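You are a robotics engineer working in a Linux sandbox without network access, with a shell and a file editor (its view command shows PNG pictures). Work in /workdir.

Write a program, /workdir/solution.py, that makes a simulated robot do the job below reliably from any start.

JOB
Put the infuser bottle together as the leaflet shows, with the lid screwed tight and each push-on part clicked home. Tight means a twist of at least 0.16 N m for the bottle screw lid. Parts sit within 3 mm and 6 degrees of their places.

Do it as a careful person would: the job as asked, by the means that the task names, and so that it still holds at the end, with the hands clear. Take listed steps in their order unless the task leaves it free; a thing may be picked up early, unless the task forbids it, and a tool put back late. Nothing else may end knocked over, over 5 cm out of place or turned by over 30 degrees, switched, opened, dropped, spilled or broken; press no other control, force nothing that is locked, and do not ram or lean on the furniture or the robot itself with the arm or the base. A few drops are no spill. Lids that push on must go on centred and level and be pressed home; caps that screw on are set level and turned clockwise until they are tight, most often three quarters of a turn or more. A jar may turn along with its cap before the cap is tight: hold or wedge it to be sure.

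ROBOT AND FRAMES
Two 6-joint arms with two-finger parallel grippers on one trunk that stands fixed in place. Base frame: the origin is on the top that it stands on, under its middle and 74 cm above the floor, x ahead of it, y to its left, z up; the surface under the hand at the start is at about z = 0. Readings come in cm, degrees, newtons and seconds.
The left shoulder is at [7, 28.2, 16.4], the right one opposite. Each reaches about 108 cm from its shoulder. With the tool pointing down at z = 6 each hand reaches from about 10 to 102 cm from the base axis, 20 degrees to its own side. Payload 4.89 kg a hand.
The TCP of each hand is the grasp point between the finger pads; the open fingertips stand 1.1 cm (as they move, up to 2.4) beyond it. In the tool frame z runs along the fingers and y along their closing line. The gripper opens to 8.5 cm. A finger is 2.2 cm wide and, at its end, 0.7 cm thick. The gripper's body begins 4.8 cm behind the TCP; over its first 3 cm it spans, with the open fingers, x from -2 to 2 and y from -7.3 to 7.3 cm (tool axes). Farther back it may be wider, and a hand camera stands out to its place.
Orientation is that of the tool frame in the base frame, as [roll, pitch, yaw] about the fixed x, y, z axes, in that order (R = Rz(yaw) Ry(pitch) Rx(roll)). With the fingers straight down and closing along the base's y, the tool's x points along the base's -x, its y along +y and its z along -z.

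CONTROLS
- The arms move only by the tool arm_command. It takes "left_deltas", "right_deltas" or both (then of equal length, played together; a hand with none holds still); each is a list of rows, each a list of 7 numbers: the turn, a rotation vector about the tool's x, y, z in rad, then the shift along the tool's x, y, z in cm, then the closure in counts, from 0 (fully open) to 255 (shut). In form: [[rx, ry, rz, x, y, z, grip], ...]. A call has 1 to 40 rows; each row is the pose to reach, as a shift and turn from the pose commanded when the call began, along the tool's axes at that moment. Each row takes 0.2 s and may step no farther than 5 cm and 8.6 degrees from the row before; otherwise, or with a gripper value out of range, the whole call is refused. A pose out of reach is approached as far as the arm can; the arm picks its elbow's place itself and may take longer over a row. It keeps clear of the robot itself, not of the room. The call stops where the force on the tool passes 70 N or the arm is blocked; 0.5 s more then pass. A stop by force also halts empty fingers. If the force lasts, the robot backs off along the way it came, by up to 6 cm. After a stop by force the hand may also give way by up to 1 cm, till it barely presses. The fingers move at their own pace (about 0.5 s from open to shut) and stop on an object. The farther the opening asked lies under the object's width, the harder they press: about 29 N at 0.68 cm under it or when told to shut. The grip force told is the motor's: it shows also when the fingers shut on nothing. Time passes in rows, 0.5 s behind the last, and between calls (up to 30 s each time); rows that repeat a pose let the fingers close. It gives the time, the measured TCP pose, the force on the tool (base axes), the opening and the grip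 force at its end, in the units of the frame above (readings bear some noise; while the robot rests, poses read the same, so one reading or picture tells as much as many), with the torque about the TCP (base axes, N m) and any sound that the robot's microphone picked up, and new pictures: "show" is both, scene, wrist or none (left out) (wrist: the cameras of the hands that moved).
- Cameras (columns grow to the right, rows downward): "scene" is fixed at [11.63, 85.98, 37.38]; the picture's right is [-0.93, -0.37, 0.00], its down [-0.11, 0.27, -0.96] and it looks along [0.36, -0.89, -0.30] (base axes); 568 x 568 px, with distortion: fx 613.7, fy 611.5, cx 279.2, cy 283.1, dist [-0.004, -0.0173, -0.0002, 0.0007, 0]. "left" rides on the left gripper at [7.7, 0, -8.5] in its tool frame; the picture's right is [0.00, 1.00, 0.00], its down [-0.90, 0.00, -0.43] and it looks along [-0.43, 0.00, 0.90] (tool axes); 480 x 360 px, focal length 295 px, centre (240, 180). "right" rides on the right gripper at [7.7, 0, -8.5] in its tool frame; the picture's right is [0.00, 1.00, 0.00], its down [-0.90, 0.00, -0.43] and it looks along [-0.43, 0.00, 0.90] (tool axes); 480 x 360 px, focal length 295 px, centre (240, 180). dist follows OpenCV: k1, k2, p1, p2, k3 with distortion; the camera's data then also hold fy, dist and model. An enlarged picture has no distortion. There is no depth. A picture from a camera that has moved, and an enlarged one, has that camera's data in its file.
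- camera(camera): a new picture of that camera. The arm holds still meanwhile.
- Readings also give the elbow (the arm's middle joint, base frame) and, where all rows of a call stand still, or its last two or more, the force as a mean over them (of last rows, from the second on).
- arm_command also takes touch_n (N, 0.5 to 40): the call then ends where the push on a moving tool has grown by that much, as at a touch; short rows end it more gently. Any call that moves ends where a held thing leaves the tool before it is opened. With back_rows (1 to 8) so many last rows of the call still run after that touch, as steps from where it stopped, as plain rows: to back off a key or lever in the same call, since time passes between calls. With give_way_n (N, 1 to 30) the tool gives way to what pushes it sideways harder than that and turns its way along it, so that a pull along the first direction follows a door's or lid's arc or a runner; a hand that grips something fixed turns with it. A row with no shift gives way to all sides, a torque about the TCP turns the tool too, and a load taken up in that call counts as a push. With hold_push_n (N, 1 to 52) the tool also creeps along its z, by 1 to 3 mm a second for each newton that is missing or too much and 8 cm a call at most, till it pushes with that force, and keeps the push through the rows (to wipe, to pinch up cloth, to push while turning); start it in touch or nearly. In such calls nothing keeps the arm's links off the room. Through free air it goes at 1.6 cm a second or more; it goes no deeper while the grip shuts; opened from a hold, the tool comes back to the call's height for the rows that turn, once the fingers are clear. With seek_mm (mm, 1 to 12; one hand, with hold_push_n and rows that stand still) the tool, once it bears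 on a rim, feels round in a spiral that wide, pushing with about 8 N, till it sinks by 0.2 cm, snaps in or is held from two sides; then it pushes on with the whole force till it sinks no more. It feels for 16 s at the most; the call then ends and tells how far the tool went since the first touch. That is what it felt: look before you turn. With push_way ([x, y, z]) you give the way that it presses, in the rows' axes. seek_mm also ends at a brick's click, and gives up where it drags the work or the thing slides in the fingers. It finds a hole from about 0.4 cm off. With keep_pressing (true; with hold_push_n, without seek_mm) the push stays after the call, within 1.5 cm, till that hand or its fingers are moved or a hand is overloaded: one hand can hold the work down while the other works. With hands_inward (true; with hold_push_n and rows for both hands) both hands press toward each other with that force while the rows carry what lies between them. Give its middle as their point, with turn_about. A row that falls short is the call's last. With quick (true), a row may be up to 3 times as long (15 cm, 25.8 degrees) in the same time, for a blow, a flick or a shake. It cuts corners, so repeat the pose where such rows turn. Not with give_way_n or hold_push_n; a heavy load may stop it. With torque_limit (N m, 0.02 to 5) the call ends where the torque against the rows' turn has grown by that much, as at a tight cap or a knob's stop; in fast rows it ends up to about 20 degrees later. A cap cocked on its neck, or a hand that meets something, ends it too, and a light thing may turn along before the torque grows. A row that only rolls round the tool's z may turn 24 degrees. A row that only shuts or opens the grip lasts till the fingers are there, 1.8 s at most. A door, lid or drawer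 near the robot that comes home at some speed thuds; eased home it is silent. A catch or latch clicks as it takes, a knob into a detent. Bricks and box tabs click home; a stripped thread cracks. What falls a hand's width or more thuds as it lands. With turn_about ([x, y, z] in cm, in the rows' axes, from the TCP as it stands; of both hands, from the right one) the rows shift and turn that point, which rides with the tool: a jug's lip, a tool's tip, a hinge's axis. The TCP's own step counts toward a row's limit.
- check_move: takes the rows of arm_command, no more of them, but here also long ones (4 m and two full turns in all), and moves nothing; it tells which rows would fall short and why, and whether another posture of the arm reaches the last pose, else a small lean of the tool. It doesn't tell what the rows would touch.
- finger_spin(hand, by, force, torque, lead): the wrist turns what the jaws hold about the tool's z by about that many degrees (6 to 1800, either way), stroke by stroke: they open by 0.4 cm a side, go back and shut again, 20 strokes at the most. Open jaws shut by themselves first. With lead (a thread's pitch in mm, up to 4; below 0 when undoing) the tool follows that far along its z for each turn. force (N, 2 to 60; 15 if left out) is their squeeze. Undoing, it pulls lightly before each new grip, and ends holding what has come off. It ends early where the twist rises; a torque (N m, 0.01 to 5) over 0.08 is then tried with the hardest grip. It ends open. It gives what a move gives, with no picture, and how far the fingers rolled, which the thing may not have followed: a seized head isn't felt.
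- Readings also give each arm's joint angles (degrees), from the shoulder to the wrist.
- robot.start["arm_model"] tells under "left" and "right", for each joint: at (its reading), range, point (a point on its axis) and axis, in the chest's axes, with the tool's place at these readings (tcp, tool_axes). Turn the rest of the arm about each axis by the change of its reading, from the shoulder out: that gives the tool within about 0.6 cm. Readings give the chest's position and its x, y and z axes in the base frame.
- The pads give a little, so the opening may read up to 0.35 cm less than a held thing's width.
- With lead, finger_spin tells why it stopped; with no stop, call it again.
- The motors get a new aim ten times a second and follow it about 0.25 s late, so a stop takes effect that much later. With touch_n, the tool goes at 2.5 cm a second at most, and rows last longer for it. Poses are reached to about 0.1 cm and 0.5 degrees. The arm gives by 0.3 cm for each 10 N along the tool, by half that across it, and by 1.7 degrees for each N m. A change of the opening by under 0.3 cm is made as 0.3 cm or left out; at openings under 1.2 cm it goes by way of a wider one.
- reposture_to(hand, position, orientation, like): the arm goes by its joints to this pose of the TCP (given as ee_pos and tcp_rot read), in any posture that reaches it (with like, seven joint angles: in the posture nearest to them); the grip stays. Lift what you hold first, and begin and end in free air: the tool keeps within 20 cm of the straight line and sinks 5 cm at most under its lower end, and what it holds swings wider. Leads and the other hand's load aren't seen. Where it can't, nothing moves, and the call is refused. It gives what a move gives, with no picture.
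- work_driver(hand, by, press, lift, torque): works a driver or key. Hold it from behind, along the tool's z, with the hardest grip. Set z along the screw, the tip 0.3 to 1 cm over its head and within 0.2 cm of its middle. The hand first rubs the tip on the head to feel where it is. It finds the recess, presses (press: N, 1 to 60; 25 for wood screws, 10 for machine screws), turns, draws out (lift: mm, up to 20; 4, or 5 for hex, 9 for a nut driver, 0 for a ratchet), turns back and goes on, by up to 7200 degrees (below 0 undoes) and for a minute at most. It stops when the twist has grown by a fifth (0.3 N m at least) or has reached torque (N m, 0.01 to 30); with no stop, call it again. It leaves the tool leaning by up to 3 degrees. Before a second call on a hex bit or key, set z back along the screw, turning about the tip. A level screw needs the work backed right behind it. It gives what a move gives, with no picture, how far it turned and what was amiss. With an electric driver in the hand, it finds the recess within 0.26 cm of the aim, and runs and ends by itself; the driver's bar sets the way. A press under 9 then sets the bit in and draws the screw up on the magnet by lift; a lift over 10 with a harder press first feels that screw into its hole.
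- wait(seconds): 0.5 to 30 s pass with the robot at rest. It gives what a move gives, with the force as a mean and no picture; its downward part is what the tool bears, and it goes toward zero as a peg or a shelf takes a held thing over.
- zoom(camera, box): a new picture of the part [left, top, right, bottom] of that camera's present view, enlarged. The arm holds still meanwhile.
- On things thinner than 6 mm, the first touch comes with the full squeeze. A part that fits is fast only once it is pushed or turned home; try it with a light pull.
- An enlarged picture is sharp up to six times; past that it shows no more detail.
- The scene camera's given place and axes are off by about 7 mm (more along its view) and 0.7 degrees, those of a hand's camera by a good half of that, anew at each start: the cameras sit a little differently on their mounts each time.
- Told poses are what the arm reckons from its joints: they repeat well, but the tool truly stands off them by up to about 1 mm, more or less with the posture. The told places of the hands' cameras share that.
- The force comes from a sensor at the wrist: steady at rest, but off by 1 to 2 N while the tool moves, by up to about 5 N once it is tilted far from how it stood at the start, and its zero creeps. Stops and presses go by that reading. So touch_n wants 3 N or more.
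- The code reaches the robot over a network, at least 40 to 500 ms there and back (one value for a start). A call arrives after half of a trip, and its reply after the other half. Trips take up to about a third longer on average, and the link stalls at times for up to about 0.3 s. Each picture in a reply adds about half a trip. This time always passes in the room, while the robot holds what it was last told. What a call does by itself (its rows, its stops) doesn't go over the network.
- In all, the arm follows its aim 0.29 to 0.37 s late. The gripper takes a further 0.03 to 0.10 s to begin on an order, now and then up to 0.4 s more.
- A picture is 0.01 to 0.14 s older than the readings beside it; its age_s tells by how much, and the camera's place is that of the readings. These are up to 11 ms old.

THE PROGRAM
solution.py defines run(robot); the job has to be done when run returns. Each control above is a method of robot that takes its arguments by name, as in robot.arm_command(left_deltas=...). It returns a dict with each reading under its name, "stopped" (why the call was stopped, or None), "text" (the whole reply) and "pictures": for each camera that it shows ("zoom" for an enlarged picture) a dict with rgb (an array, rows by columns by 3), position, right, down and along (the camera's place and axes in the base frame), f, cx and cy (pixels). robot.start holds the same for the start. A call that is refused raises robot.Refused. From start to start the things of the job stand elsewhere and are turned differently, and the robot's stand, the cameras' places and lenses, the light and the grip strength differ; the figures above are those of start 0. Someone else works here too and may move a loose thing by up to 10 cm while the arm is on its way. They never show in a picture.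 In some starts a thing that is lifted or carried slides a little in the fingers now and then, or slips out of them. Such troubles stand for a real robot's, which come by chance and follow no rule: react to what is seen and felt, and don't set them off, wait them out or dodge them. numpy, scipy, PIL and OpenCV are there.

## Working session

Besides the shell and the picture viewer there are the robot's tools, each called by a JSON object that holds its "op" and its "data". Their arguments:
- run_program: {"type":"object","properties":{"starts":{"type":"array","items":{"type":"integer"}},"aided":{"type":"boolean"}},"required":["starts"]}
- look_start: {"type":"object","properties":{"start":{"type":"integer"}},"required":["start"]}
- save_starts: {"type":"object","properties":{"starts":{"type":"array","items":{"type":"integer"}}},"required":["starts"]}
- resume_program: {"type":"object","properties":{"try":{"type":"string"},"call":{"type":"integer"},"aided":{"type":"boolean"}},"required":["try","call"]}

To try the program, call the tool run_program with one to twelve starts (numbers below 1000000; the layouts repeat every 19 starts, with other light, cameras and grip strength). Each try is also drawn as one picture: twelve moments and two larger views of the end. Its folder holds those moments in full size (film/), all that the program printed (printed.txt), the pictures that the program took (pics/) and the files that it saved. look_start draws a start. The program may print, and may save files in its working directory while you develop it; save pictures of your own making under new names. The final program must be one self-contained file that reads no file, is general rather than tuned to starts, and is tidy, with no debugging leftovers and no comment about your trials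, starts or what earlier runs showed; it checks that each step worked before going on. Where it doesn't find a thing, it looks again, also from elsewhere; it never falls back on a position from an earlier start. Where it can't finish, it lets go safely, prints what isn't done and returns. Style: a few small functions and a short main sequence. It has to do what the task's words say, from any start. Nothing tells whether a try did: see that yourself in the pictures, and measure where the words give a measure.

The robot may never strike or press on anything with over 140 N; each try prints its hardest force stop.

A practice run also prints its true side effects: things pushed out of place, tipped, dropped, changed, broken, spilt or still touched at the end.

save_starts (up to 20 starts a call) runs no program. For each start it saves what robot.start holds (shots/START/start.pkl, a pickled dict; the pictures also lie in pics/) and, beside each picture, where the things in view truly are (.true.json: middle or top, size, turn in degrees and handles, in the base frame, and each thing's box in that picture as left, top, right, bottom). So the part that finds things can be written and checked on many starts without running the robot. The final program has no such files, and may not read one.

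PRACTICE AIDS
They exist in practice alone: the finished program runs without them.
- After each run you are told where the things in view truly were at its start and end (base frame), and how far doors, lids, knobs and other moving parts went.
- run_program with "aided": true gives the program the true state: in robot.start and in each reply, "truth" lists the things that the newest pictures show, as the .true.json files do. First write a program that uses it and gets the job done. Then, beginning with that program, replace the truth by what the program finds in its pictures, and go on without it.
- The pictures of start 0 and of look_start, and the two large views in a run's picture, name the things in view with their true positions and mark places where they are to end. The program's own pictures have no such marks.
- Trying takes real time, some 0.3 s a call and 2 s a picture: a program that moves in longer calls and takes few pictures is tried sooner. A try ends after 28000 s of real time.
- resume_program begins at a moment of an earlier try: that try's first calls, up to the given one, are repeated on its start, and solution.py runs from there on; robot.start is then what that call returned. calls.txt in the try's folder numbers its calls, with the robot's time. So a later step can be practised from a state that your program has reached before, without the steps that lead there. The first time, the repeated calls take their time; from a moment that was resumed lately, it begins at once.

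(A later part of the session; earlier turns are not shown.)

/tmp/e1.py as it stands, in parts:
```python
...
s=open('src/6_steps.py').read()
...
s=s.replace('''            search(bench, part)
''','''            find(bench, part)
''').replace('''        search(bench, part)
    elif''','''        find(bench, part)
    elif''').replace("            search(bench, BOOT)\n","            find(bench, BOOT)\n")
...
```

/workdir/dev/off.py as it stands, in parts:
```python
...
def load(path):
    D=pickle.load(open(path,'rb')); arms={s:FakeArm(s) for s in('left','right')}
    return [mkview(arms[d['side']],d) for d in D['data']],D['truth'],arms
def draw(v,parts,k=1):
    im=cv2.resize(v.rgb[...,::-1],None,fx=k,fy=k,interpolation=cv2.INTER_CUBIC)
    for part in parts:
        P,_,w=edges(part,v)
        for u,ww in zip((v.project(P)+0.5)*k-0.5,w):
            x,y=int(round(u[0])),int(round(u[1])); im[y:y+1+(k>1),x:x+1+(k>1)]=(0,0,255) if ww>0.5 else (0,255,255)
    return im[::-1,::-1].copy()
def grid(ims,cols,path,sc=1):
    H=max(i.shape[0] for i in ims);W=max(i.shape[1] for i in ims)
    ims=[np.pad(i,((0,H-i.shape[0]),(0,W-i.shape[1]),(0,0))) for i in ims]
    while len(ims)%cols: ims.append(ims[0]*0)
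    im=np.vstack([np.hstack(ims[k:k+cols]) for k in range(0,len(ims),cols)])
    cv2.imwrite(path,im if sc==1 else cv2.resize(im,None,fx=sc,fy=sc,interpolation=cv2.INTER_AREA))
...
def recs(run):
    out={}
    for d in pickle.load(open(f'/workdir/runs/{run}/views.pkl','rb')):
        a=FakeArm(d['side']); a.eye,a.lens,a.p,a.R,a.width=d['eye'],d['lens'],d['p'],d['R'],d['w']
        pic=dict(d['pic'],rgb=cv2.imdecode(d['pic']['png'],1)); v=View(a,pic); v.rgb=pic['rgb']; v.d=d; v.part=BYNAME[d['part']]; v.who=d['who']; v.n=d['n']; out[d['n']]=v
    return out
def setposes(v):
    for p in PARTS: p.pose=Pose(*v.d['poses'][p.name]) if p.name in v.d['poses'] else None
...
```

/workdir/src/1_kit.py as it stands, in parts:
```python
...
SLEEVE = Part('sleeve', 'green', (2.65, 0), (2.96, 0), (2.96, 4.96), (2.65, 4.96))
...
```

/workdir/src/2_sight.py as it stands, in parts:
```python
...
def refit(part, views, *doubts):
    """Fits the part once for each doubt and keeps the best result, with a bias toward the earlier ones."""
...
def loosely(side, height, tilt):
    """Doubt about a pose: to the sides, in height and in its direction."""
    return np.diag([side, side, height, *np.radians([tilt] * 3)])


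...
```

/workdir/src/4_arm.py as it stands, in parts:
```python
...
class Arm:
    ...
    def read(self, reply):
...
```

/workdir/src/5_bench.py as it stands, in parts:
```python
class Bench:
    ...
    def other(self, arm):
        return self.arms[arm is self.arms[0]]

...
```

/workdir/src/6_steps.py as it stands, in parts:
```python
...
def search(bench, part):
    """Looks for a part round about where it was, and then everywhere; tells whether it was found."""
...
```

```bash
cd /workdir; ls runs/039_start68/*.pkl; python - <<'E'
import pickle,glob,numpy as np
np.set_printoptions(precision=2,suppress=True)
for f in sorted(glob.glob('runs/039_start68/state_*.pkl'),key=lambda s:int(s.split('_')[-1][:-4])):
    st=pickle.load(open(f,'rb')); print(f[-14:], {k:(v and (np.round(v[0],1).tolist(), round(float(v[1][2]),1))) for k,v in st['poses'].items() if k in('cap','basket','spout')})
E
grep -v "check:\|'grip': 8.5\|fit approach" runs/039_start68/log.txt | cut -c1-200 | awk '/^\[264/{f=1} f' | head -40
```

```text
runs/039_start68/state_107.pkl
runs/039_start68/state_156.pkl
runs/039_start68/state_199.pkl
runs/039_start68/state_243.pkl
runs/039_start68/state_306.pkl
runs/039_start68/state_352.pkl
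runs/039_start68/state_406.pkl
runs/039_start68/state_460.pkl
runs/039_start68/state_499.pkl
runs/039_start68/state_548.pkl
runs/039_start68/state_625.pkl
runs/039_start68/state_662.pkl
runs/039_start68/state_70.pkl
runs/039_start68/state_706.pkl
runs/039_start68/views.pkl
8/state_70.pkl {'basket': ([45.5, 34.5, 5.8], 1.0), 'spout': ([26.9, -13.3, 2.3], 1.0), 'cap': ([35.5, -14.8, 2.1], 1.0)}
/state_107.pkl {'basket': ([45.5, 34.5, 5.8], 1.0), 'spout': ([26.9, -13.3, 2.3], 1.0), 'cap': ([35.5, -14.8, 2.1], 1.0)}
/state_156.pkl {'basket': ([45.5, 34.5, 5.8], 1.0), 'spout': ([26.9, -13.3, 2.3], 1.0), 'cap': ([35.5, -14.8, 2.1], 1.0)}
/state_199.pkl {'basket': ([45.5, 34.5, 5.8], 1.0), 'spout': ([26.9, -13.3, 2.3], 1.0), 'cap': ([35.5, -14.8, 2.1], 1.0)}
/state_243.pkl {'basket': ([45.5, 34.5, 5.8], 1.0), 'spout': ([26.9, -13.3, 2.3], 1.0), 'cap': ([35.5, -14.8, 2.1], 1.0)}
/state_306.pkl {'basket': ([46.5, 29.5, 5.7], 1.0), 'spout': ([26.9, -13.2, 2.4], 1.0), 'cap': ([31.7, 3.3, 1.9], -0.0)}
/state_352.pkl {'basket': ([33.7, 3.8, 12.6], 1.0), 'spout': ([26.9, -13.2, 2.4], 1.0), 'cap': ([31.7, 3.3, 1.9], -0.0)}
/state_406.pkl {'basket': ([33.7, 3.9, 12.6], 1.0), 'spout': ([26.9, -13.2, 2.4], 1.0), 'cap': ([31.7, 3.3, 1.9], -0.0)}
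/state_460.pkl {'basket': ([33.7, 3.9, 12.6], 1.0), 'spout': ([26.9, -13.2, 2.4], 1.0), 'cap': ([31.7, 3.3, 1.9], -0.0)}
/state_499.pkl {'basket': ([33.6, 3.9, 12.6], 1.0), 'spout': ([26.9, -13.2, 2.4], 1.0), 'cap': ([31.7, 3.3, 1.9], -0.0)}
/state_548.pkl {'basket': ([33.7, 3.9, 12.6], 1.0), 'spout': ([26.9, -13.2, 2.4], 1.0), 'cap': ([31.7, 3.3, 1.9], -0.0)}
/state_625.pkl {'basket': ([33.6, 3.9, 12.6], 1.0), 'spout': ([26.9, -13.2, 2.4], 1.0), 'cap': ([31.7, 3.3, 1.9], -0.0)}
/state_662.pkl {'basket': ([33.5, 4.0, 12.6], 1.0), 'spout': ([33.7, 4.0, 20.2], 1.0), 'cap': ([31.7, 3.3, 1.9], -0.0)}
/state_706.pkl {'basket': ([33.5, 4.0, 12.6], 1.0), 'spout': ([33.7, 4.0, 20.2], 1.0), 'cap': ([35.5, -14.8, 2.1], 1.0)}
[264 388s]     l {} p [46.44 24.19 26.53] tip 24.13 w 2.67 F [0.4, 0.2, 0.4] Mz -0.02 j6 20.8 stopped in row 7 (left hand): the held thing left the tool;  thud
[264 388s]  ! carry_over the basket slipped out of the fingers
[264 388s] ! mount the basket slipped out of the fingers
[264 388s] > recover basket
[294 416s]  > search basket
[300 451s]    cand basket score 0.55 lik 0.85 [46.46 29.61  5.57] tilt 2.0
[300 451s]    cand basket score 0.53 lik 0.73 [46.53 29.52  5.62] tilt 176.2
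[300 451s]    cand basket score 0.35 lik 0.41 [48.69 26.98  2.99] tilt 83.2
[300 451s]    cand basket score 0.34 lik 0.40 [49.94 28.58  2.98] tilt 82.3
[300 451s]    cand basket score 0.28 lik 0.38 [46.29 29.61  2.77] tilt 89.6
[300 451s]    cand cap score 0.57 lik 0.38 [49.34 27.96  1.86] tilt 0.4
[300 451s]    cand cap score 0.51 lik 0.34 [46.29 30.15  1.95] tilt 0.2
[300 451s]    cand cap score 0.87 lik 0.41 [31.68  3.33  1.87] tilt 90.7
[300 451s]    cand cap score 0.59 lik 0.38 [49.49 27.99  1.97] tilt 178.6
[300 451s]    cand cap score 0.54 lik 0.34 [49.51 27.74  2.21] tilt 92.8
[300 451s]    cand cap score 0.52 lik 0.34 [49.28 27.74  2.03] tilt 90.0
[300 451s]    cand cap score 0.54 lik 0.37 [45.9  29.57  1.92] tilt 91.3
[300 451s]    cand cap score 0.56 lik 0.42 [45.75 29.83  2.  ] tilt 89.3
[300 451s]   = identify basket [46.46 29.61  5.57] tilt 2.0 -> True
[306 466s]    cand basket score 0.55 lik 0.90 [46.45 29.51  5.75] tilt 0.4
[306 466s]    cand basket score 0.31 lik 0.69 [46.15 29.33  5.62] tilt 174.4
[306 466s]   = identify basket [46.45 29.51  5.75] tilt 0.4 -> True
[306 466s]  > approach basket
[308 466s]   = plan_grasp basket [46.45 29.51  5.75] tilt 0.4 -> ('left', (0, 0, 5.3), 'w 3.63')
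[314 475s]  > pick basket left
[318 481s]     l {'touch_n': 4} p [46.36 29.57 12.09] tip 9.95 w 4.89 F [0.4, 0.4, 0.5] Mz 0.01 j6 -1.7  
[322 486s]     l {'grip': 2.63, 'gf': 31.2} p [46.47 29.51 12.12] tip 9.80 w 3.65 F [0.2, 0.7, 1.1] Mz 0.04 j6 -0.8  
[325 490s]  > carry_over basket left
[334 497s]   fit locate_bottle carry loop [64, 65, 66] score 0.47 moved [ 0.05 -0.04  0.01] [33.62  3.89 14.31] tilt 0.0
[334 497s]   fit locate_bottle carry loop [64, 65, 66] score 0.47 moved [ 0.05 -0.04  0.01] [33.62  3.89 14.31] tilt 0.0
[334 497s]   fit locate_bottle carry loop [64, 65, 66] score 0.47 moved [-0.    0.    0.01] [33.62  3.89 14.31] tilt 0.0
[335 497s]    fit check_load basket [67] score 0.48 moved [ 0.02  0.01 -0.  ] [33.61  3.85 23.39] tilt 0.5
[335 497s]    fit check_load basket [67] score 0.48 moved [ 0.02  0.01 -0.  ] [33.61  3.85 23.4 ] tilt 0.5
[335 497s]    fit check_load basket [67] score 0.45 moved [ 0.13 -0.14 -0.11] [33.71  3.7  23.29] tilt 1.7
[335 497s]   = check_load basket [33.58  3.84 23.4 ] tilt 0.4 -> 
[338 502s]  > lower basket left
[342 514s]     l {'touch_n': 4} p [33.63  3.8  22.6 ] tip 20.28 w 3.65 F [0.1, 0.5, 0.9] Mz 0.03 j6 -7.3  
[343 520s]     l {'touch_n': 4} p [33.69  3.85 19.03] tip 16.71 w 3.65 F [0.0, 0.7, 1.4] Mz 0.04 j6 -7.4 stopped in row 25 (left hand): the force on the tool changed 
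[344 522s]    l {'grip': 4.43, 'gf': 0.0} p [33.69  3.85 19.03] tip 16.81 w 4.43 F [0.2, 0.1, 0.8] Mz 0.03 j6 -7.4  
[351 527s]   fit is_seated basket [68, 69] score 0.55 moved [ 0.04 -0.06  0.05] [33.65  3.83 12.7 ] tilt 0.1
```

```bash
cd /workdir; cp -r src /tmp/src_039; cat > dev/verdict.py <<'E'
import sys,glob,re
for d in sorted(glob.glob('/workdir/runs/'+sys.argv[1]+'*'),key=lambda s:int(s.split('start')[-1])):
    cur=None; snaps=[]; mz=[]; other=[]; tro=[]
    for l in open(d+'/log.txt'):
        m=re.search(r'> (?:approach|recover) (.*)',l)
        if m: cur=m.group(1).strip()
        if 'snap' in l: snaps.append(cur[:5]+':'+(re.search(r'hold_push_n.: (\d+)',l) or [0,'t'])[1])
        if cur=='lid' and 'hold_push' in l: mz.append(float(re.search(r'Mz (\S+)',l).group(1)))
        for w in ('thud','crack'):
            if l.rstrip().endswith(w): other.append(w+':'+str(cur))
        if '! mount' in l or '! recover' in l or '! align' in l: tro.append(l.split('!')[1].strip()[:60])
        if '> press' in l and cur not in('stopper',) or '> centre_stick' in l or '> stroke' in l: other.append(l.split('>')[1].strip())
    print(d.split('/')[-1], ' '.join(snaps), 'Mz %.2f-%.2f'%(mz[0],mz[-1]) if mz else '', other or '', tro[:6] or '')
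E
python dev/verdict.py 039; cat dev/trace.txt
```

```text
039_start57 body:22 stopp:22 strai:22 spout:22 cap:14 Mz -0.01-0.30 ['stroke_down sleeve left'] 
039_start58 body:22 stopp:22 strai:22 spout:22 cap:14 Mz -0.02-0.28  
039_start59 body:22 stopp:22 strai:14 spout:14 cap:14 Mz 0.00-0.31 ['stroke_down sleeve left'] 
039_start60 body:22 stopp:22 strai:14 spout:14 cap:14 Mz 0.03-0.46  
039_start61 body:22  ['press body left'] ['mount the left arm was held up: stopped in row 3 (left hand)', 'mount the bottle is not where it was', 'mount the bottle is not where it was', 'mount the bottle is not where it was', 'mount the bottle is not where it was', 'mount the bottle is not where it was']
039_start62 body:22 stopp:22 strai:22 spout:14 cap:14 Mz 0.01-0.31  ['mount the body slipped out of the fingers']
039_start63 body:22 stopp:22 strai:22 spout:22 cap:14 Mz 0.05-0.30  
039_start64 body:22 stopp:22 strai:22 spout:22 cap:14 Mz 0.05-0.34 ['centre_stick ice stick left'] 
039_start65 body:22 stopp:22 strai:14 spout:14 cap:14 Mz 0.00-0.61 ['thud:body'] ['mount the body slipped out of the fingers', 'mount the ice stick slipped out of the fingers']
039_start66 body:22 stopp:22 strai:22 spout:22 cap:14 Mz 0.00-0.38  
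039_start67 body:22 stopp:22 strai:22 spout:22 cap:14 Mz 0.03-0.54  
039_start68 body:22 stopp:22 strai:22 spout:22 cap:14 Mz 0.03-0.33 ['press body left', 'thud:basket'] ['mount the basket slipped out of the fingers', 'mount no hand can get at the cap']
TRACE='search approach pick put_down carry_over lower press stroke_down centre_stick hold_bottle screw_tight recover align_handle'
QUIET='identify plan_grasp is_seated mount check_load lies_on_bottle'
```

```bash
cd /workdir; for s in 57 59; do grep -v "check:\|fit approach" runs/039_start$s/log.txt | cut -c1-210 | awk '/lower sleeve/{f=1} /approach carry/{f=0} f'; done; grep -v "check:\|fit approach" runs/039_start64/log.txt | cut -c1-210 | awk '/lower ice/{f=1} /approach stopper/{f=0} f';  grep -v "check:\|fit approach" runs/039_start65/log.txt | cut -c1-210 | awk '/screw_tight/{f=1} /approach spout/{f=0} f'
```

```text
[178 327s]  > lower sleeve left
[180 336s]     l {'touch_n': 4} p [35.5   5.82 18.71] tip 16.27 w 0.53 F [-0.3, 0.4, 3.8] Mz 0.02 j6 -11.1  
[184 342s]    l {'grip': 1.37, 'gf': 0.0} p [35.53  5.92 18.84] tip 16.39 w 1.36 F [0.7, 1.1, 3.6] Mz -0.01 j6 -11.2  
[193 352s]   fit is_seated sleeve [37, 38] score 0.12 moved [-0.13 -0.05  0.06] [33.42  3.89  5.84] tilt 2.7
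[193 352s]   fit is_seated sleeve [37, 38] score 0.07 moved [-0.12  0.22  0.89] [33.42  4.17  6.67] tilt 3.1
[193 352s]  = is_seated sleeve none -> False
[193 352s]  > stroke_down sleeve left
[194 354s]     l {'grip': 5.37, 'gf': 0.1} p [33.49  3.96 21.85] tip 19.80 w 5.41 F [0.4, 0.2, 0.3] Mz -0.01 j6 -7.8  
[197 366s]     l {'touch_n': 15} p [34.33  4.7  10.37] tip 8.32 w 5.41 F [0.3, 1.4, -0.7] Mz 0.13 j6 42.3  
[198 368s]     l {'grip': 8.5, 'gf': 0.1} p [34.33  4.7  10.37] tip 9.25 w 8.52 F [0.4, 1.7, -0.7] Mz 0.16 j6 42.3  
[208 381s]   fit is_seated sleeve [39, 40] score 0.25 moved [-0.02 -0.01 -0.  ] [33.52  3.94  5.78] tilt 0.2
[208 381s]   fit is_seated sleeve [39, 40] score 0.25 moved [-0.02 -0.01 -0.01] [33.52  3.94  5.77] tilt 0.2
[208 381s]  = is_seated sleeve [33.52  3.94  5.78] tilt 0.2 -> True
[211 386s] = mount sleeve [33.52  3.94  5.78] tilt 0.2 -> True
[172 286s]  > lower sleeve left
[174 295s]     l {'touch_n': 4} p [26.09  4.78 18.71] tip 16.27 w 0.53 F [-0.1, -0.2, 3.1] Mz 0.01 j6 -31.9  
[176 298s]    l {'grip': 1.37, 'gf': 0.0} p [26.14  4.78 18.75] tip 16.30 w 1.41 F [1.0, 0.1, 4.0] Mz 0.0 j6 -31.9  
[184 304s]   fit is_seated sleeve [37, 38] score 0.07 moved [-0.02  0.42  0.01] [23.45  4.43  5.79] tilt 0.4
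[184 304s]   fit is_seated sleeve [37, 38] score 0.11 moved [-0.    0.19  1.19] [23.48  4.2   6.97] tilt 4.2
[184 304s]  = is_seated sleeve none -> False
[184 304s]  > stroke_down sleeve left
[185 307s]     l {'grip': 5.37, 'gf': 0.0} p [23.51  4.03 21.8 ] tip 19.76 w 5.44 F [0.0, -0.6, -0.2] Mz -0.01 j6 -28.4  
[188 319s]     l {'touch_n': 15} p [24.23  4.72 10.34] tip 8.30 w 5.44 F [-0.8, -1.2, 1.6] Mz -0.02 j6 46.1  
[189 320s]     l {'grip': 8.5, 'gf': 0.0} p [24.23  4.73 10.34] tip 9.22 w 8.53 F [-0.7, -1.1, 1.2] Mz -0.02 j6 46.1  
[201 334s]   fit is_seated sleeve [39, 40] score 0.26 moved [-0.03 -0.08 -0.08] [23.45  3.94  5.7 ] tilt 0.5
[201 334s]   fit is_seated sleeve [39, 40] score 0.27 moved [-0.02 -0.07 -0.12] [23.46  3.94  5.66] tilt 0.5
[201 334s]  = is_seated sleeve [23.45  3.94  5.7 ] tilt 0.5 -> True
[204 338s] = mount sleeve [23.45  3.94  5.7 ] tilt 0.5 -> True
[311 525s]  > lower ice stick left
[315 538s]     l {'touch_n': 4} p [23.6  -0.98 22.22] tip 19.79 w 2.12 F [-0.2, 0.1, 0.7] Mz 0.01 j6 -39.5  
[316 542s]     l {'touch_n': 4} p [23.48 -0.97 19.99] tip 17.56 w 2.12 F [0.1, -0.1, 0.7] Mz 0.0 j6 -39.4  
[320 548s]    l {'grip': 2.37, 'gf': 0.0} p [23.5  -1.08 19.98] tip 17.56 w 2.36 F [-0.5, -0.3, 0.5] Mz 0.0 j6 -39.3  
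[327 554s]   fit is_seated ice stick [62, 63] score 0.38 moved [ 0.01 -0.17  0.05] [23.55 -1.19 12.09] tilt 1.6
[327 554s]   fit is_seated ice stick [62, 63] score 0.51 moved [-0.13 -0.31 -0.07] [23.4  -1.33 11.97] tilt 2.0
[327 554s]   fit locate_bottle basket [62, 63] score 0.48 moved [0.   0.01 0.04] [23.53 -1.01 12.69] tilt 0.0
[327 554s]   fit locate_bottle basket [62, 63] score 0.48 moved [0.   0.01 0.04] [23.53 -1.   12.69] tilt 0.0
[327 554s]   fit locate_bottle basket [62, 63] score 0.51 moved [0.   0.02 0.04] [23.53 -0.99 12.73] tilt 0.0
[327 554s]   fit stick_is_centred ice stick [62, 63] score 0.39 moved [-0.08 -0.22 -0.04] [23.46 -1.21 12.  ] tilt 0.0
[327 554s]   fit stick_is_centred ice stick [62, 63] score 0.41 moved [-0.   -0.01 -0.02] [23.46 -1.22 11.98] tilt 0.0
[327 554s]  = is_seated ice stick [23.46 -1.22 11.98] tilt 0.0 -> False
[327 554s]  > centre_stick ice stick left
[329 559s]     l {'grip': 0.0, 'gf': 29.2} p [23.55 -1.01 23.03] tip 20.61 w 0.0 F [0.0, -0.2, 0.8] Mz 0.0 j6 -38.9  
[333 571s]     l {'touch_n': 4} p [23.51 -1.14 18.31] tip 15.89 w 0.0 F [-0.1, 0.3, 2.0] Mz 0.0 j6 -38.8 stopped in row 35 (left hand): the force on the tool changed 
[334 573s]     l {'hold_push_n': 4} p [23.51 -1.15 18.3 ] tip 15.88 w 0.0 F [-0.3, 0.2, 3.7] Mz 0.0 j6 -38.8  
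[335 579s]     l {'hold_push_n': 4} p [23.58 -0.9  18.29] tip 15.87 w 0.0 F [-0.5, 0.1, 3.9] Mz 0.0 j6 -38.9  
[344 588s]   fit is_seated ice stick [64, 65] score 0.54 moved [ 0.03 -0.14 -0.11] [23.56 -1.12 11.93] tilt 1.5
[344 588s]   fit is_seated ice stick [64, 65] score 0.53 moved [ 0.02 -0.12 -0.12] [23.55 -1.11 11.92] tilt 1.1
[344 588s]   fit locate_bottle basket [64, 65] score 0.46 moved [ 0.   -0.03  0.02] [23.54 -1.02 12.67] tilt 0.0
[344 588s]   fit locate_bottle basket [64, 65] score 0.47 moved [ 0.   -0.03  0.01] [23.53 -1.02 12.66] tilt 0.0
[344 588s]   fit locate_bottle basket [64, 65] score 0.48 moved [-0.    0.    0.02] [23.54 -1.01 12.68] tilt 0.0
[344 588s]   fit stick_is_centred ice stick [64, 65] score 0.35 moved [ 0.01  0.02 -0.02] [23.54 -0.99 12.02] tilt 0.0
[344 588s]   fit stick_is_centred ice stick [64, 65] score 0.36 moved [ 0.01 -0.03 -0.05] [23.55 -1.02 11.97] tilt 0.0
[344 588s]  = is_seated ice stick [23.55 -1.02 11.97] tilt 0.0 -> True
[345 590s] = mount ice stick [23.55 -1.02 11.97] tilt 0.0 -> True
[345 590s] STICK off 0.01
[647 954s]  > screw_tight lid right
[648 956s]     r {'hold_push_n': 6} p [28.54 -6.29 19.97] tip 17.95 w 5.53 F [-0.8, 1.7, 4.1] Mz 0.0 j6 -156.1  
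[649 960s]     r {'hold_push_n': 6, 'torque_limit': 0.15} p [28.55 -6.19 19.83] tip 17.81 w 5.53 F [-1.0, 2.4, 3.8] Mz 0.05 j6 -35.4  
[650 964s]     r {'hold_push_n': 6, 'torque_limit': 0.15} p [28.6  -6.25 19.68] tip 17.66 w 5.53 F [-2.1, 2.3, 6.7] Mz 0.07 j6 83.9  
[651 967s]     r {'hold_push_n': 6, 'torque_limit': 0.15} p [28.53 -6.23 19.58] tip 17.54 w 5.47 F [-2.4, 2.6, 4.2] Mz 0.05 j6 168.5  
[652 969s]     r {'grip': 6.6, 'gf': 0.1} p [28.54 -6.24 19.59] tip 17.82 w 6.6 F [-0.6, 0.3, -0.5] Mz 0.02 j6 168.4  
[655 980s]     r {'grip': 4.57, 'gf': 28.5} p [28.56 -6.25 19.64] tip 17.62 w 5.55 F [-0.7, 1.3, 0.3] Mz 0.0 j6 -164.9  
[656 982s]     r {'hold_push_n': 6} p [28.57 -6.19 19.62] tip 17.60 w 5.55 F [-1.0, 0.3, 4.5] Mz -0.02 j6 -164.8  
[657 986s]     r {'hold_push_n': 6, 'torque_limit': 0.15} p [28.56 -6.19 19.47] tip 17.45 w 5.55 F [0.6, 0.3, 4.7] Mz 0.04 j6 -44.9  
[658 990s]     r {'hold_push_n': 6, 'torque_limit': 0.15} p [28.61 -6.18 19.32] tip 17.30 w 5.55 F [-1.9, 0.0, 4.7] Mz 0.03 j6 74.7  
[659 993s]     r {'hold_push_n': 6, 'torque_limit': 0.15} p [28.58 -6.2  19.25] tip 17.23 w 5.55 F [-1.2, 1.1, 4.5] Mz 0.03 j6 168.2  
[660 995s]     r {'grip': 6.6, 'gf': 0.1} p [28.57 -6.21 19.26] tip 17.51 w 6.67 F [0.0, 0.1, -0.6] Mz -0.01 j6 168.2  
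[663 1006s]     r {'grip': 4.57, 'gf': 30.8} p [28.55 -6.19 19.35] tip 17.34 w 5.6 F [-0.6, 0.3, 0.8] Mz -0.02 j6 -164.9  
[664 1008s]     r {'hold_push_n': 6} p [28.52 -6.19 19.34] tip 17.33 w 5.6 F [0.1, -0.1, 4.7] Mz -0.02 j6 -164.8  
[665 1010s]     r {'hold_push_n': 6, 'torque_limit': 0.15} p [28.53 -6.16 19.29] tip 17.28 w 5.6 F [0.5, 0.7, -0.2] Mz -0.17 j6 -118.2 stopped in row 8 (right hand): the torque grew by the amount 
[666 1012s]     r {'hold_push_n': 6} p [28.57 -6.13 19.26] tip 17.25 w 5.6 F [-1.1, -0.9, 7.4] Mz 0.22 j6 -115.5  
[667 1013s]     r {'hold_push_n': 6} p [28.57 -6.12 19.26] tip 17.25 w 5.6 F [-0.8, -0.6, 5.2] Mz 0.24 j6 -111.6  
[668 1014s]     r {'hold_push_n': 6} p [28.57 -6.12 19.25] tip 17.24 w 5.6 F [-0.3, -0.7, 5.1] Mz 0.29 j6 -107.7  
[669 1016s]     r {'hold_push_n': 6} p [28.56 -6.12 19.25] tip 17.24 w 5.6 F [-0.6, -0.6, 4.8] Mz 0.3 j6 -103.7  
[670 1017s]     r {'hold_push_n': 6} p [28.56 -6.11 19.24] tip 17.23 w 5.6 F [-0.6, -0.8, 5.3] Mz 0.61 j6 -100.2  
[671 1019s]    r {'grip': 6.37, 'gf': 0.0} p [28.55 -6.12 19.24] tip 17.42 w 6.4 F [-0.2, -0.3, -0.3] Mz 0.0 j6 -100.2  
[675 1025s]    l {'grip': 5.0, 'gf': 3.0} p [28.5  -6.13 10.34] tip 8.24 w 5.12 F [0.2, 3.0, -0.7] Mz 0.14 j6 14.1  
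[676 1026s]    l {'grip': 5.6, 'gf': 0.1} p [28.5  -6.13 10.33] tip 8.32 w 5.6 F [0.5, 2.6, -1.1] Mz 0.1 j6 14.1  
[677 1028s]    l {'grip': 8.5, 'gf': 0.0} p [28.51 -6.13 10.33] tip 9.21 w 8.53 F [0.5, 2.9, -1.3] Mz 0.12 j6 14.1  
[680 1032s] = mount lid [28.59 -6.11 16.99] tilt 0.6 -> True
```

```bash
cd /workdir; for d in runs/039_start* runs/035_start* runs/034_start*; do echo -n "$(basename $d): "; awk '/screw_tight/{f=1} /= mount lid/{f=0} f' $d/log.txt | grep hold_push | tail -9 | sed -E 's/.*(torque_limit)?.*Mz (\S+) j6 (\S+) ?(stopped)?.*/\2@\3\4/' | tr '\n' ' '; echo; done | grep @ | cut -c1-200; grep -h "= is_seated sleeve" -B1 runs/039_start*/log.txt | grep -o "score [0-9.]*" | tr '\n' ' '; ls runs/039_start57/pics | head -3; ls runs/039_start57/pics | wc -l
```

```text
039_start57: -0.05@-164.8 0.03@-45.8 0.04@75.0 0.04@168.1 0.0@-165.0 -0.21@-111.7stopped 0.21@-108.8 0.27@-104.9 0.3@-101.0 
039_start58: -0.03@-165.0 0.01@-45.2 0.02@74.9 0.01@167.9 -0.03@-165.2 -0.22@-105.5stopped 0.2@-102.9 0.25@-98.9 0.28@-94.9 
039_start59: 0.01@164.8 0.04@44.7 0.05@-74.8 0.03@-168.1 0.01@164.8 -0.17@112.6stopped 0.22@109.6 0.26@105.6 0.31@101.8 
039_start60: 0.04@74.7 0.05@168.4 0.01@-165.1 -0.2@-118.5stopped 0.22@-115.6 0.26@-111.8 0.3@-107.5 0.3@-103.8 0.46@-100.4 
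039_start62: 0.05@-44.8 0.05@74.4 0.04@168.5 0.01@-164.7 -0.16@-119.5stopped 0.2@-116.1 0.24@-112.0 0.3@-108.0 0.31@-104.2 
039_start63: 0.01@-165.1 0.04@-45.6 0.04@75.7 0.04@167.5 -0.02@-165.7 -0.14@-110.5stopped 0.19@-107.4 0.23@-103.4 0.3@-99.5 
039_start64: 0.08@-43.6 0.08@75.6 0.07@167.3 0.04@-164.8 -0.17@-103.4stopped 0.26@-100.5 0.29@-96.5 0.33@-92.1 0.34@-88.3 
039_start65: 0.03@74.7 0.03@168.2 -0.02@-164.8 -0.17@-118.2stopped 0.22@-115.5 0.24@-111.6 0.29@-107.7 0.3@-103.7 0.61@-100.2 
039_start66: 0.04@44.9 0.03@-75.2 0.02@-167.8 -0.01@164.8 -0.23@110.3stopped 0.22@107.7 0.27@103.6 0.29@99.7 0.38@95.8 
039_start67: 0.08@-74.1 0.07@-168.8 0.0@164.7 -0.18@116.4stopped 0.22@113.2 0.27@109.2 0.32@105.5 0.31@101.3 0.54@98.1 
039_start68: 0.06@46.0 0.04@-74.9 0.07@-167.8 0.02@165.2 -0.18@118.1stopped 0.24@114.7 0.29@110.9 0.3@106.9 0.33@103.0 
035_start39: 0.04@-165.1 0.07@-45.9 0.07@74.6 0.07@168.3 0.03@-164.8 -0.16@-105.7stopped 0.25@-102.3 0.3@-98.6 0.34@-94.6 
035_start40: 0.02@-74.6 0.02@-168.0 -0.03@164.8 -0.2@113.0stopped 0.18@109.9 0.24@105.7 0.3@101.9 0.29@97.9 0.81@94.7 
035_start41: 0.01@-164.7 0.04@-45.0 0.03@74.8 0.02@168.5 -0.01@-164.8 -0.21@-116.9stopped 0.21@-113.9 0.25@-110.0 0.3@-106.2 
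035_start42: -0.02@-165.2 0.01@-45.4 0.01@74.8 0.02@167.7 -0.02@-164.9 -0.2@-108.0stopped 0.19@-105.3 0.25@-101.3 0.29@-97.3 
035_start43: 0.05@-44.5 0.05@75.1 0.05@168.1 0.01@-165.1 -0.19@-115.1stopped 0.22@-111.8 0.28@-107.9 0.28@-104.0 0.32@-99.8 
035_start44: 0.03@-74.8 0.03@-167.9 -0.02@164.9 -0.19@106.9stopped 0.2@104.3 0.24@100.2 0.29@96.3 0.29@92.3 0.92@89.4 
035_start45: 0.03@-74.8 0.03@-168.0 -0.02@164.9 -0.18@116.8stopped 0.21@113.3 0.26@109.4 0.29@105.9 0.29@101.8 0.75@98.3 
035_start48: 0.04@-74.6 0.06@-168.3 0.01@165.1 -0.18@116.5stopped 0.22@113.2 0.28@109.5 0.32@105.6 0.32@101.4 0.73@98.5 
035_start56: 0.05@-45.5 0.06@75.0 0.03@167.7 0.01@-165.1 -0.21@-111.2stopped 0.2@-107.9 0.27@-104.0 0.29@-100.0 0.32@-95.9 
034_start1: 0.04@75.4 0.03@167.5 -0.01@-165.0 -0.2@-105.4stopped 0.21@-102.9 0.26@-99.0 0.29@-95.2 0.3@-91.2 0.64@-87.9 
034_start22: 0.05@167.1 -0.01@-165.2 -0.01@-45.9 0.05@76.4 0.04@167.4 0.01@-165.5 -0.16@-57.9stopped 0.23@-54.7 0.28@-50.4 
034_start26: 0.0@164.8 0.03@45.5 0.05@-74.9 0.03@-168.0 0.01@164.9 -0.22@115.0stopped 0.22@112.9 0.29@109.1 0.3@105.0 
034_start28: 0.04@-75.1 0.05@-168.1 0.0@165.1 -0.18@112.6stopped 0.22@109.6 0.27@105.5 0.32@101.7 0.31@97.6 0.87@94.6 
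034_start32: 0.01@-45.0 0.04@74.5 0.01@168.4 -0.02@-164.8 -0.24@-113.9stopped 0.22@-111.3 0.26@-107.4 0.29@-103.3 0.47@-99.8 
034_start34: 0.05@74.9 0.05@167.8 0.0@-165.0 -0.16@-112.6stopped 0.23@-109.5 0.28@-105.5 0.32@-101.6 0.31@-97.4 0.82@-94.6 
034_start35: 0.03@74.7 0.03@168.2 -0.03@-164.7 -0.19@-112.4stopped 0.2@-109.6 0.25@-105.5 0.3@-101.7 0.27@-97.8 0.54@-94.1 
034_start36: 0.04@45.1 0.04@-75.0 0.04@-168.2 0.0@164.9 -0.21@114.2stopped 0.21@111.3 0.27@107.3 0.28@103.5 0.36@99.5 
score 0.07 score 0.25 score 0.22 score 0.11 score 0.27 score 0.24 score 0.22 score 0.23 score 0.25 score 0.25 score 0.24 score 0.23 score 0.23 000_left.json
000_left.png
000_right.json
222
```

```bash
cd /workdir; cat dev/off.py | head -60
```

```text
import sys,pickle,glob,time,json
src=''.join(open(f).read() for f in sorted(glob.glob('/workdir/src/*.py')))
exec(compile(src,'src','exec'))
np.set_printoptions(precision=2,suppress=True,linewidth=200)
NAMES={'bottle boot':BOOT,'bottle body':BODY,'grip sleeve':SLEEVE,'carry loop':LOOP,'infuser basket':BASKET,'ice stick':STICK,'ice stick stopper':STOPPER,'strainer':STRAINER,'seal ring':RING,'bottle screw lid':LID,'drinking spout':SPOUT,'spout cap':CAP}
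class FakeArm:
    def __init__(s,side):
        s.side=side; s.eye=np.array([7.7,0,-8.42]); a=unit(np.array([-.43,0,.903])); s.lens=np.array([[0,1,0],np.cross(a,[0,1,0]),a]).T
def mkview(arm,d):
    arm.p,arm.R,arm.width=d['p'],d['R'],d['w']; v=View(arm,d['pic']); v.rgb=d['pic']['rgb']; v.tag=d['tag']; return v
def load(path):
    D=pickle.load(open(path,'rb')); arms={s:FakeArm(s) for s in('left','right')}
    return [mkview(arms[d['side']],d) for d in D['data']],D['truth'],arms
def draw(v,parts,k=1):
    im=cv2.resize(v.rgb[...,::-1],None,fx=k,fy=k,interpolation=cv2.INTER_CUBIC)
    for part in parts:
        P,_,w=edges(part,v)
        for u,ww in zip((v.project(P)+0.5)*k-0.5,w):
            x,y=int(round(u[0])),int(round(u[1])); im[y:y+1+(k>1),x:x+1+(k>1)]=(0,0,255) if ww>0.5 else (0,255,255)
    return im[::-1,::-1].copy()
def grid(ims,cols,path,sc=1):
    H=max(i.shape[0] for i in ims);W=max(i.shape[1] for i in ims)
    ims=[np.pad(i,((0,H-i.shape[0]),(0,W-i.shape[1]),(0,0))) for i in ims]
    while len(ims)%cols: ims.append(ims[0]*0)
    im=np.vstack([np.hstack(ims[k:k+cols]) for k in range(0,len(ims),cols)])
    cv2.imwrite(path,im if sc==1 else cv2.resize(im,None,fx=sc,fy=sc,interpolation=cv2.INTER_AREA))
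BYNAME={p.name:p for p in PARTS}
def recs(run):
    out={}
    for d in pickle.load(open(f'/workdir/runs/{run}/views.pkl','rb')):
        a=FakeArm(d['side']); a.eye,a.lens,a.p,a.R,a.width=d['eye'],d['lens'],d['p'],d['R'],d['w']
        pic=dict(d['pic'],rgb=cv2.imdecode(d['pic']['png'],1)); v=View(a,pic); v.rgb=pic['rgb']; v.d=d; v.part=BYNAME[d['part']]; v.who=d['who']; v.n=d['n']; out[d['n']]=v
    return out
def setposes(v):
    for p in PARTS: p.pose=Pose(*v.d['poses'][p.name]) if p.name in v.d['poses'] else None
class Rb:
    def check_move(s,**k): return {}
def fakebench(run,call):
    st=pickle.load(open(f'/workdir/runs/{run}/state_{call}.pkl','rb')); n=int(run.split('start')[1])%19
    r=Rb(); r.start=pickle.load(open(f'/workdir/shots/{n}/start.pkl','rb')); b=Bench(r)
    for k,q in st['poses'].items(): BYNAME[k].pose=q and Pose(*q)
    b.bottle=[BYNAME[k] for k in st['bottle']]; b.top=Worktop.__new__(Worktop); b.top.__dict__.update(st['top'])
    for a in b.arms:
        a.p,a.R=np.array([44,42.*a.sign,30]),pointing(0); a.joints=a.inverse(a.p,a.R)
    return b
```

```bash
cd /workdir; cat > tmp/a.py <<'E'
exec(open('/workdir/dev/off.py').read())
ims=[]
for run in ('039_start57','039_start59'):
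    R=recs(run)
    for n in (37,38,39,40):
        v=R[n]; setposes(v); ims.append(draw(v,[SLEEVE]))
grid(ims,4,'/workdir/tmp/a.png',0.75)
E
python tmp/a.py
```

```text
(no output)
```

View /workdir/tmp/a.png

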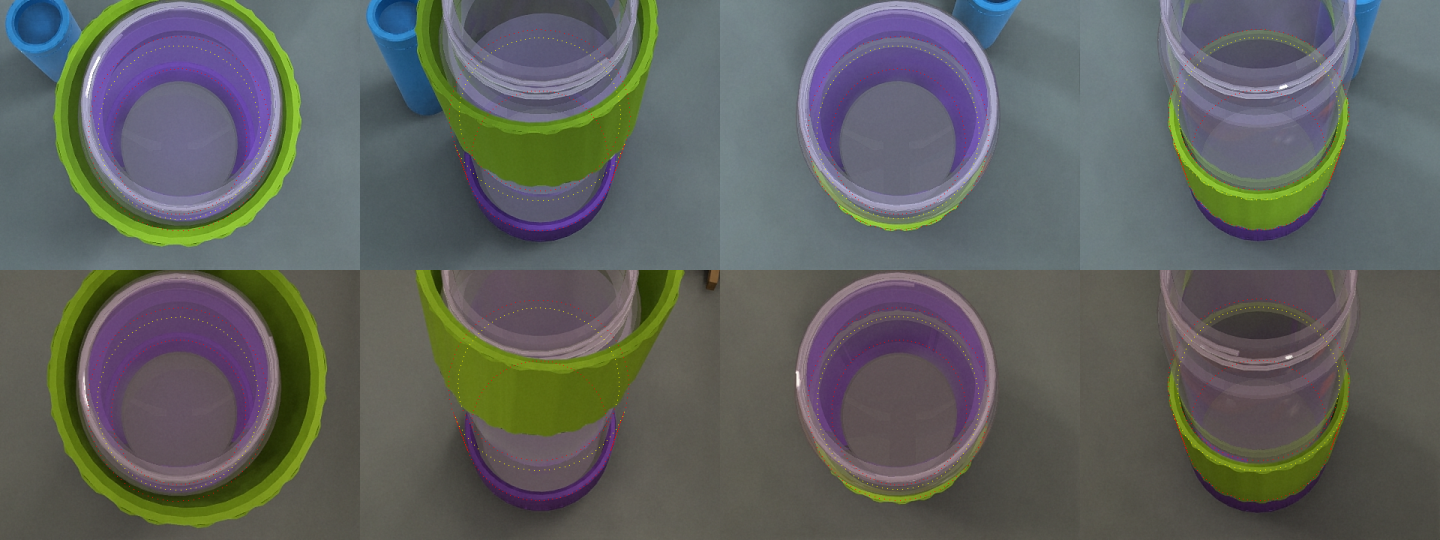

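```bash
cd /workdir; cat > tmp/a.py <<'E'
exec(open('/workdir/dev/off.py').read())
import os,re
for d in sorted(glob.glob('/workdir/runs/039_start*')):
    run=os.path.basename(d); R=recs(run)
    vs=[v for v in R.values() if v.who=='is_seated' and v.part is SLEEVE]
    out=[]
    for a,b in zip(vs[::2],vs[1::2]):
        for views in ([a,b],[b]):
            setposes(a); seat=SLEEVE.pose
            s=refit(SLEEVE,views,loosely(0.2,0.2,3),loosely(0.3,1,6)); out.append('%.2f %s %.1f'%(s,SLEEVE.pose.middle-seat.middle,SLEEVE.pose.tilt))
    print(run,' | '.join(out))
E
python tmp/a.py; for p in "carry loop" basket "ice stick" "seal ring" body; do echo -n "$p: "; grep -h "fit is_seated $p" runs/039_start*/log.txt | grep -o "score [0-9.]*" | cut -c7- | tr '\n' ' '; echo; done; grep -h "= is_seated seal" runs/039*/log.txt
```

```text
039_start57 0.12 [-0.13 -0.05  0.06] 2.7 | 0.11 [ 0.06 -0.17 -0.37] 0.9 | 0.25 [-0.02 -0.01 -0.  ] 0.2 | 0.44 [-0.02 -0.01  0.01] 0.3
039_start58 0.22 [-0.06  0.03  0.05] 0.6 | 0.42 [-0.06  0.03  0.02] 0.5
039_start59 0.11 [-0.    0.19  1.19] 4.2 | 0.08 [ 0.04 -0.19  0.66] 6.6 | 0.26 [-0.03 -0.08 -0.08] 0.5 | 0.45 [-0.03 -0.08 -0.07] 0.5
039_start60 0.23 [-0.02  0.08 -0.08] 0.5 | 0.43 [-0.03  0.09 -0.02] 0.5
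039_start61 
039_start62 0.22 [-0.03 -0.03  0.03] 0.7 | 0.44 [-0.03 -0.03  0.03] 0.7
039_start63 0.23 [0.03 0.02 0.01] 0.6 | 0.42 [0.03 0.02 0.02] 0.7
039_start64 0.25 [0.06 0.04 0.  ] 0.7 | 0.46 [0.06 0.04 0.01] 0.7
039_start65 0.25 [-0.08  0.04  0.01] 0.3 | 0.43 [-0.08  0.04  0.02] 0.4
039_start66 0.24 [-0.   -0.01 -0.01] 0.5 | 0.44 [-0.   -0.01 -0.  ] 0.5
039_start67 0.24 [ 0.06 -0.01  0.02] 0.4 | 0.44 [ 0.06 -0.    0.03] 0.5
039_start68 0.23 [ 0.03 -0.02  0.01] 0.5 | 0.44 [ 0.03 -0.02  0.01] 0.5
carry loop: 0.34 0.34 0.37 0.38 0.43 0.43 0.39 0.39 0.37 0.38 0.39 0.39 0.38 0.38 0.39 0.40 0.45 0.45 0.30 0.31 0.33 0.34 
basket: 0.54 0.53 0.58 0.58 0.41 0.39 0.52 0.50 0.56 0.57 0.54 0.55 0.50 0.50 0.59 0.60 0.56 0.55 0.54 0.54 0.55 0.55 
ice stick: 0.56 0.54 0.46 0.54 0.54 0.45 0.45 0.51 0.35 0.52 0.53 0.46 0.38 0.51 0.54 0.53 0.55 0.53 0.50 0.49 0.50 0.47 0.57 0.44 
seal ring: 0.55 0.55 0.65 0.65 0.53 0.53 0.60 0.61 0.66 0.66 0.64 0.64 0.59 0.59 0.55 0.56 0.59 0.60 0.45 0.41 0.62 0.62 
body: 
[495 830s]  = is_seated seal ring [33.77  3.99 16.87] tilt 1.2 -> True
[494 866s]  = is_seated seal ring [23.54 -1.18 16.87] tilt 0.3 -> True
[561 855s]  = is_seated seal ring [23.5   4.09 16.84] tilt 2.0 -> True
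[500 682s]  = is_seated seal ring [ 23.52 -11.18  16.87] tilt 0.9 -> True
[550 792s]  = is_seated seal ring [28.71 -6.27 16.87] tilt 0.4 -> True
[516 668s]  = is_seated seal ring [28.62  3.85 16.85] tilt 0.4 -> True
[488 813s]  = is_seated seal ring [23.68 -0.99 16.87] tilt 0.6 -> True
[603 887s]  = is_seated seal ring [28.51 -6.09 16.89] tilt 1.3 -> True
[499 836s]  = is_seated seal ring [23.62  4.01 16.89] tilt 0.4 -> True
[444 558s]  = is_seated seal ring [28.68 -5.95 16.88] tilt 0.2 -> True
[547 775s]  = is_seated seal ring [33.66  4.03 16.93] tilt 0.4 -> True
```

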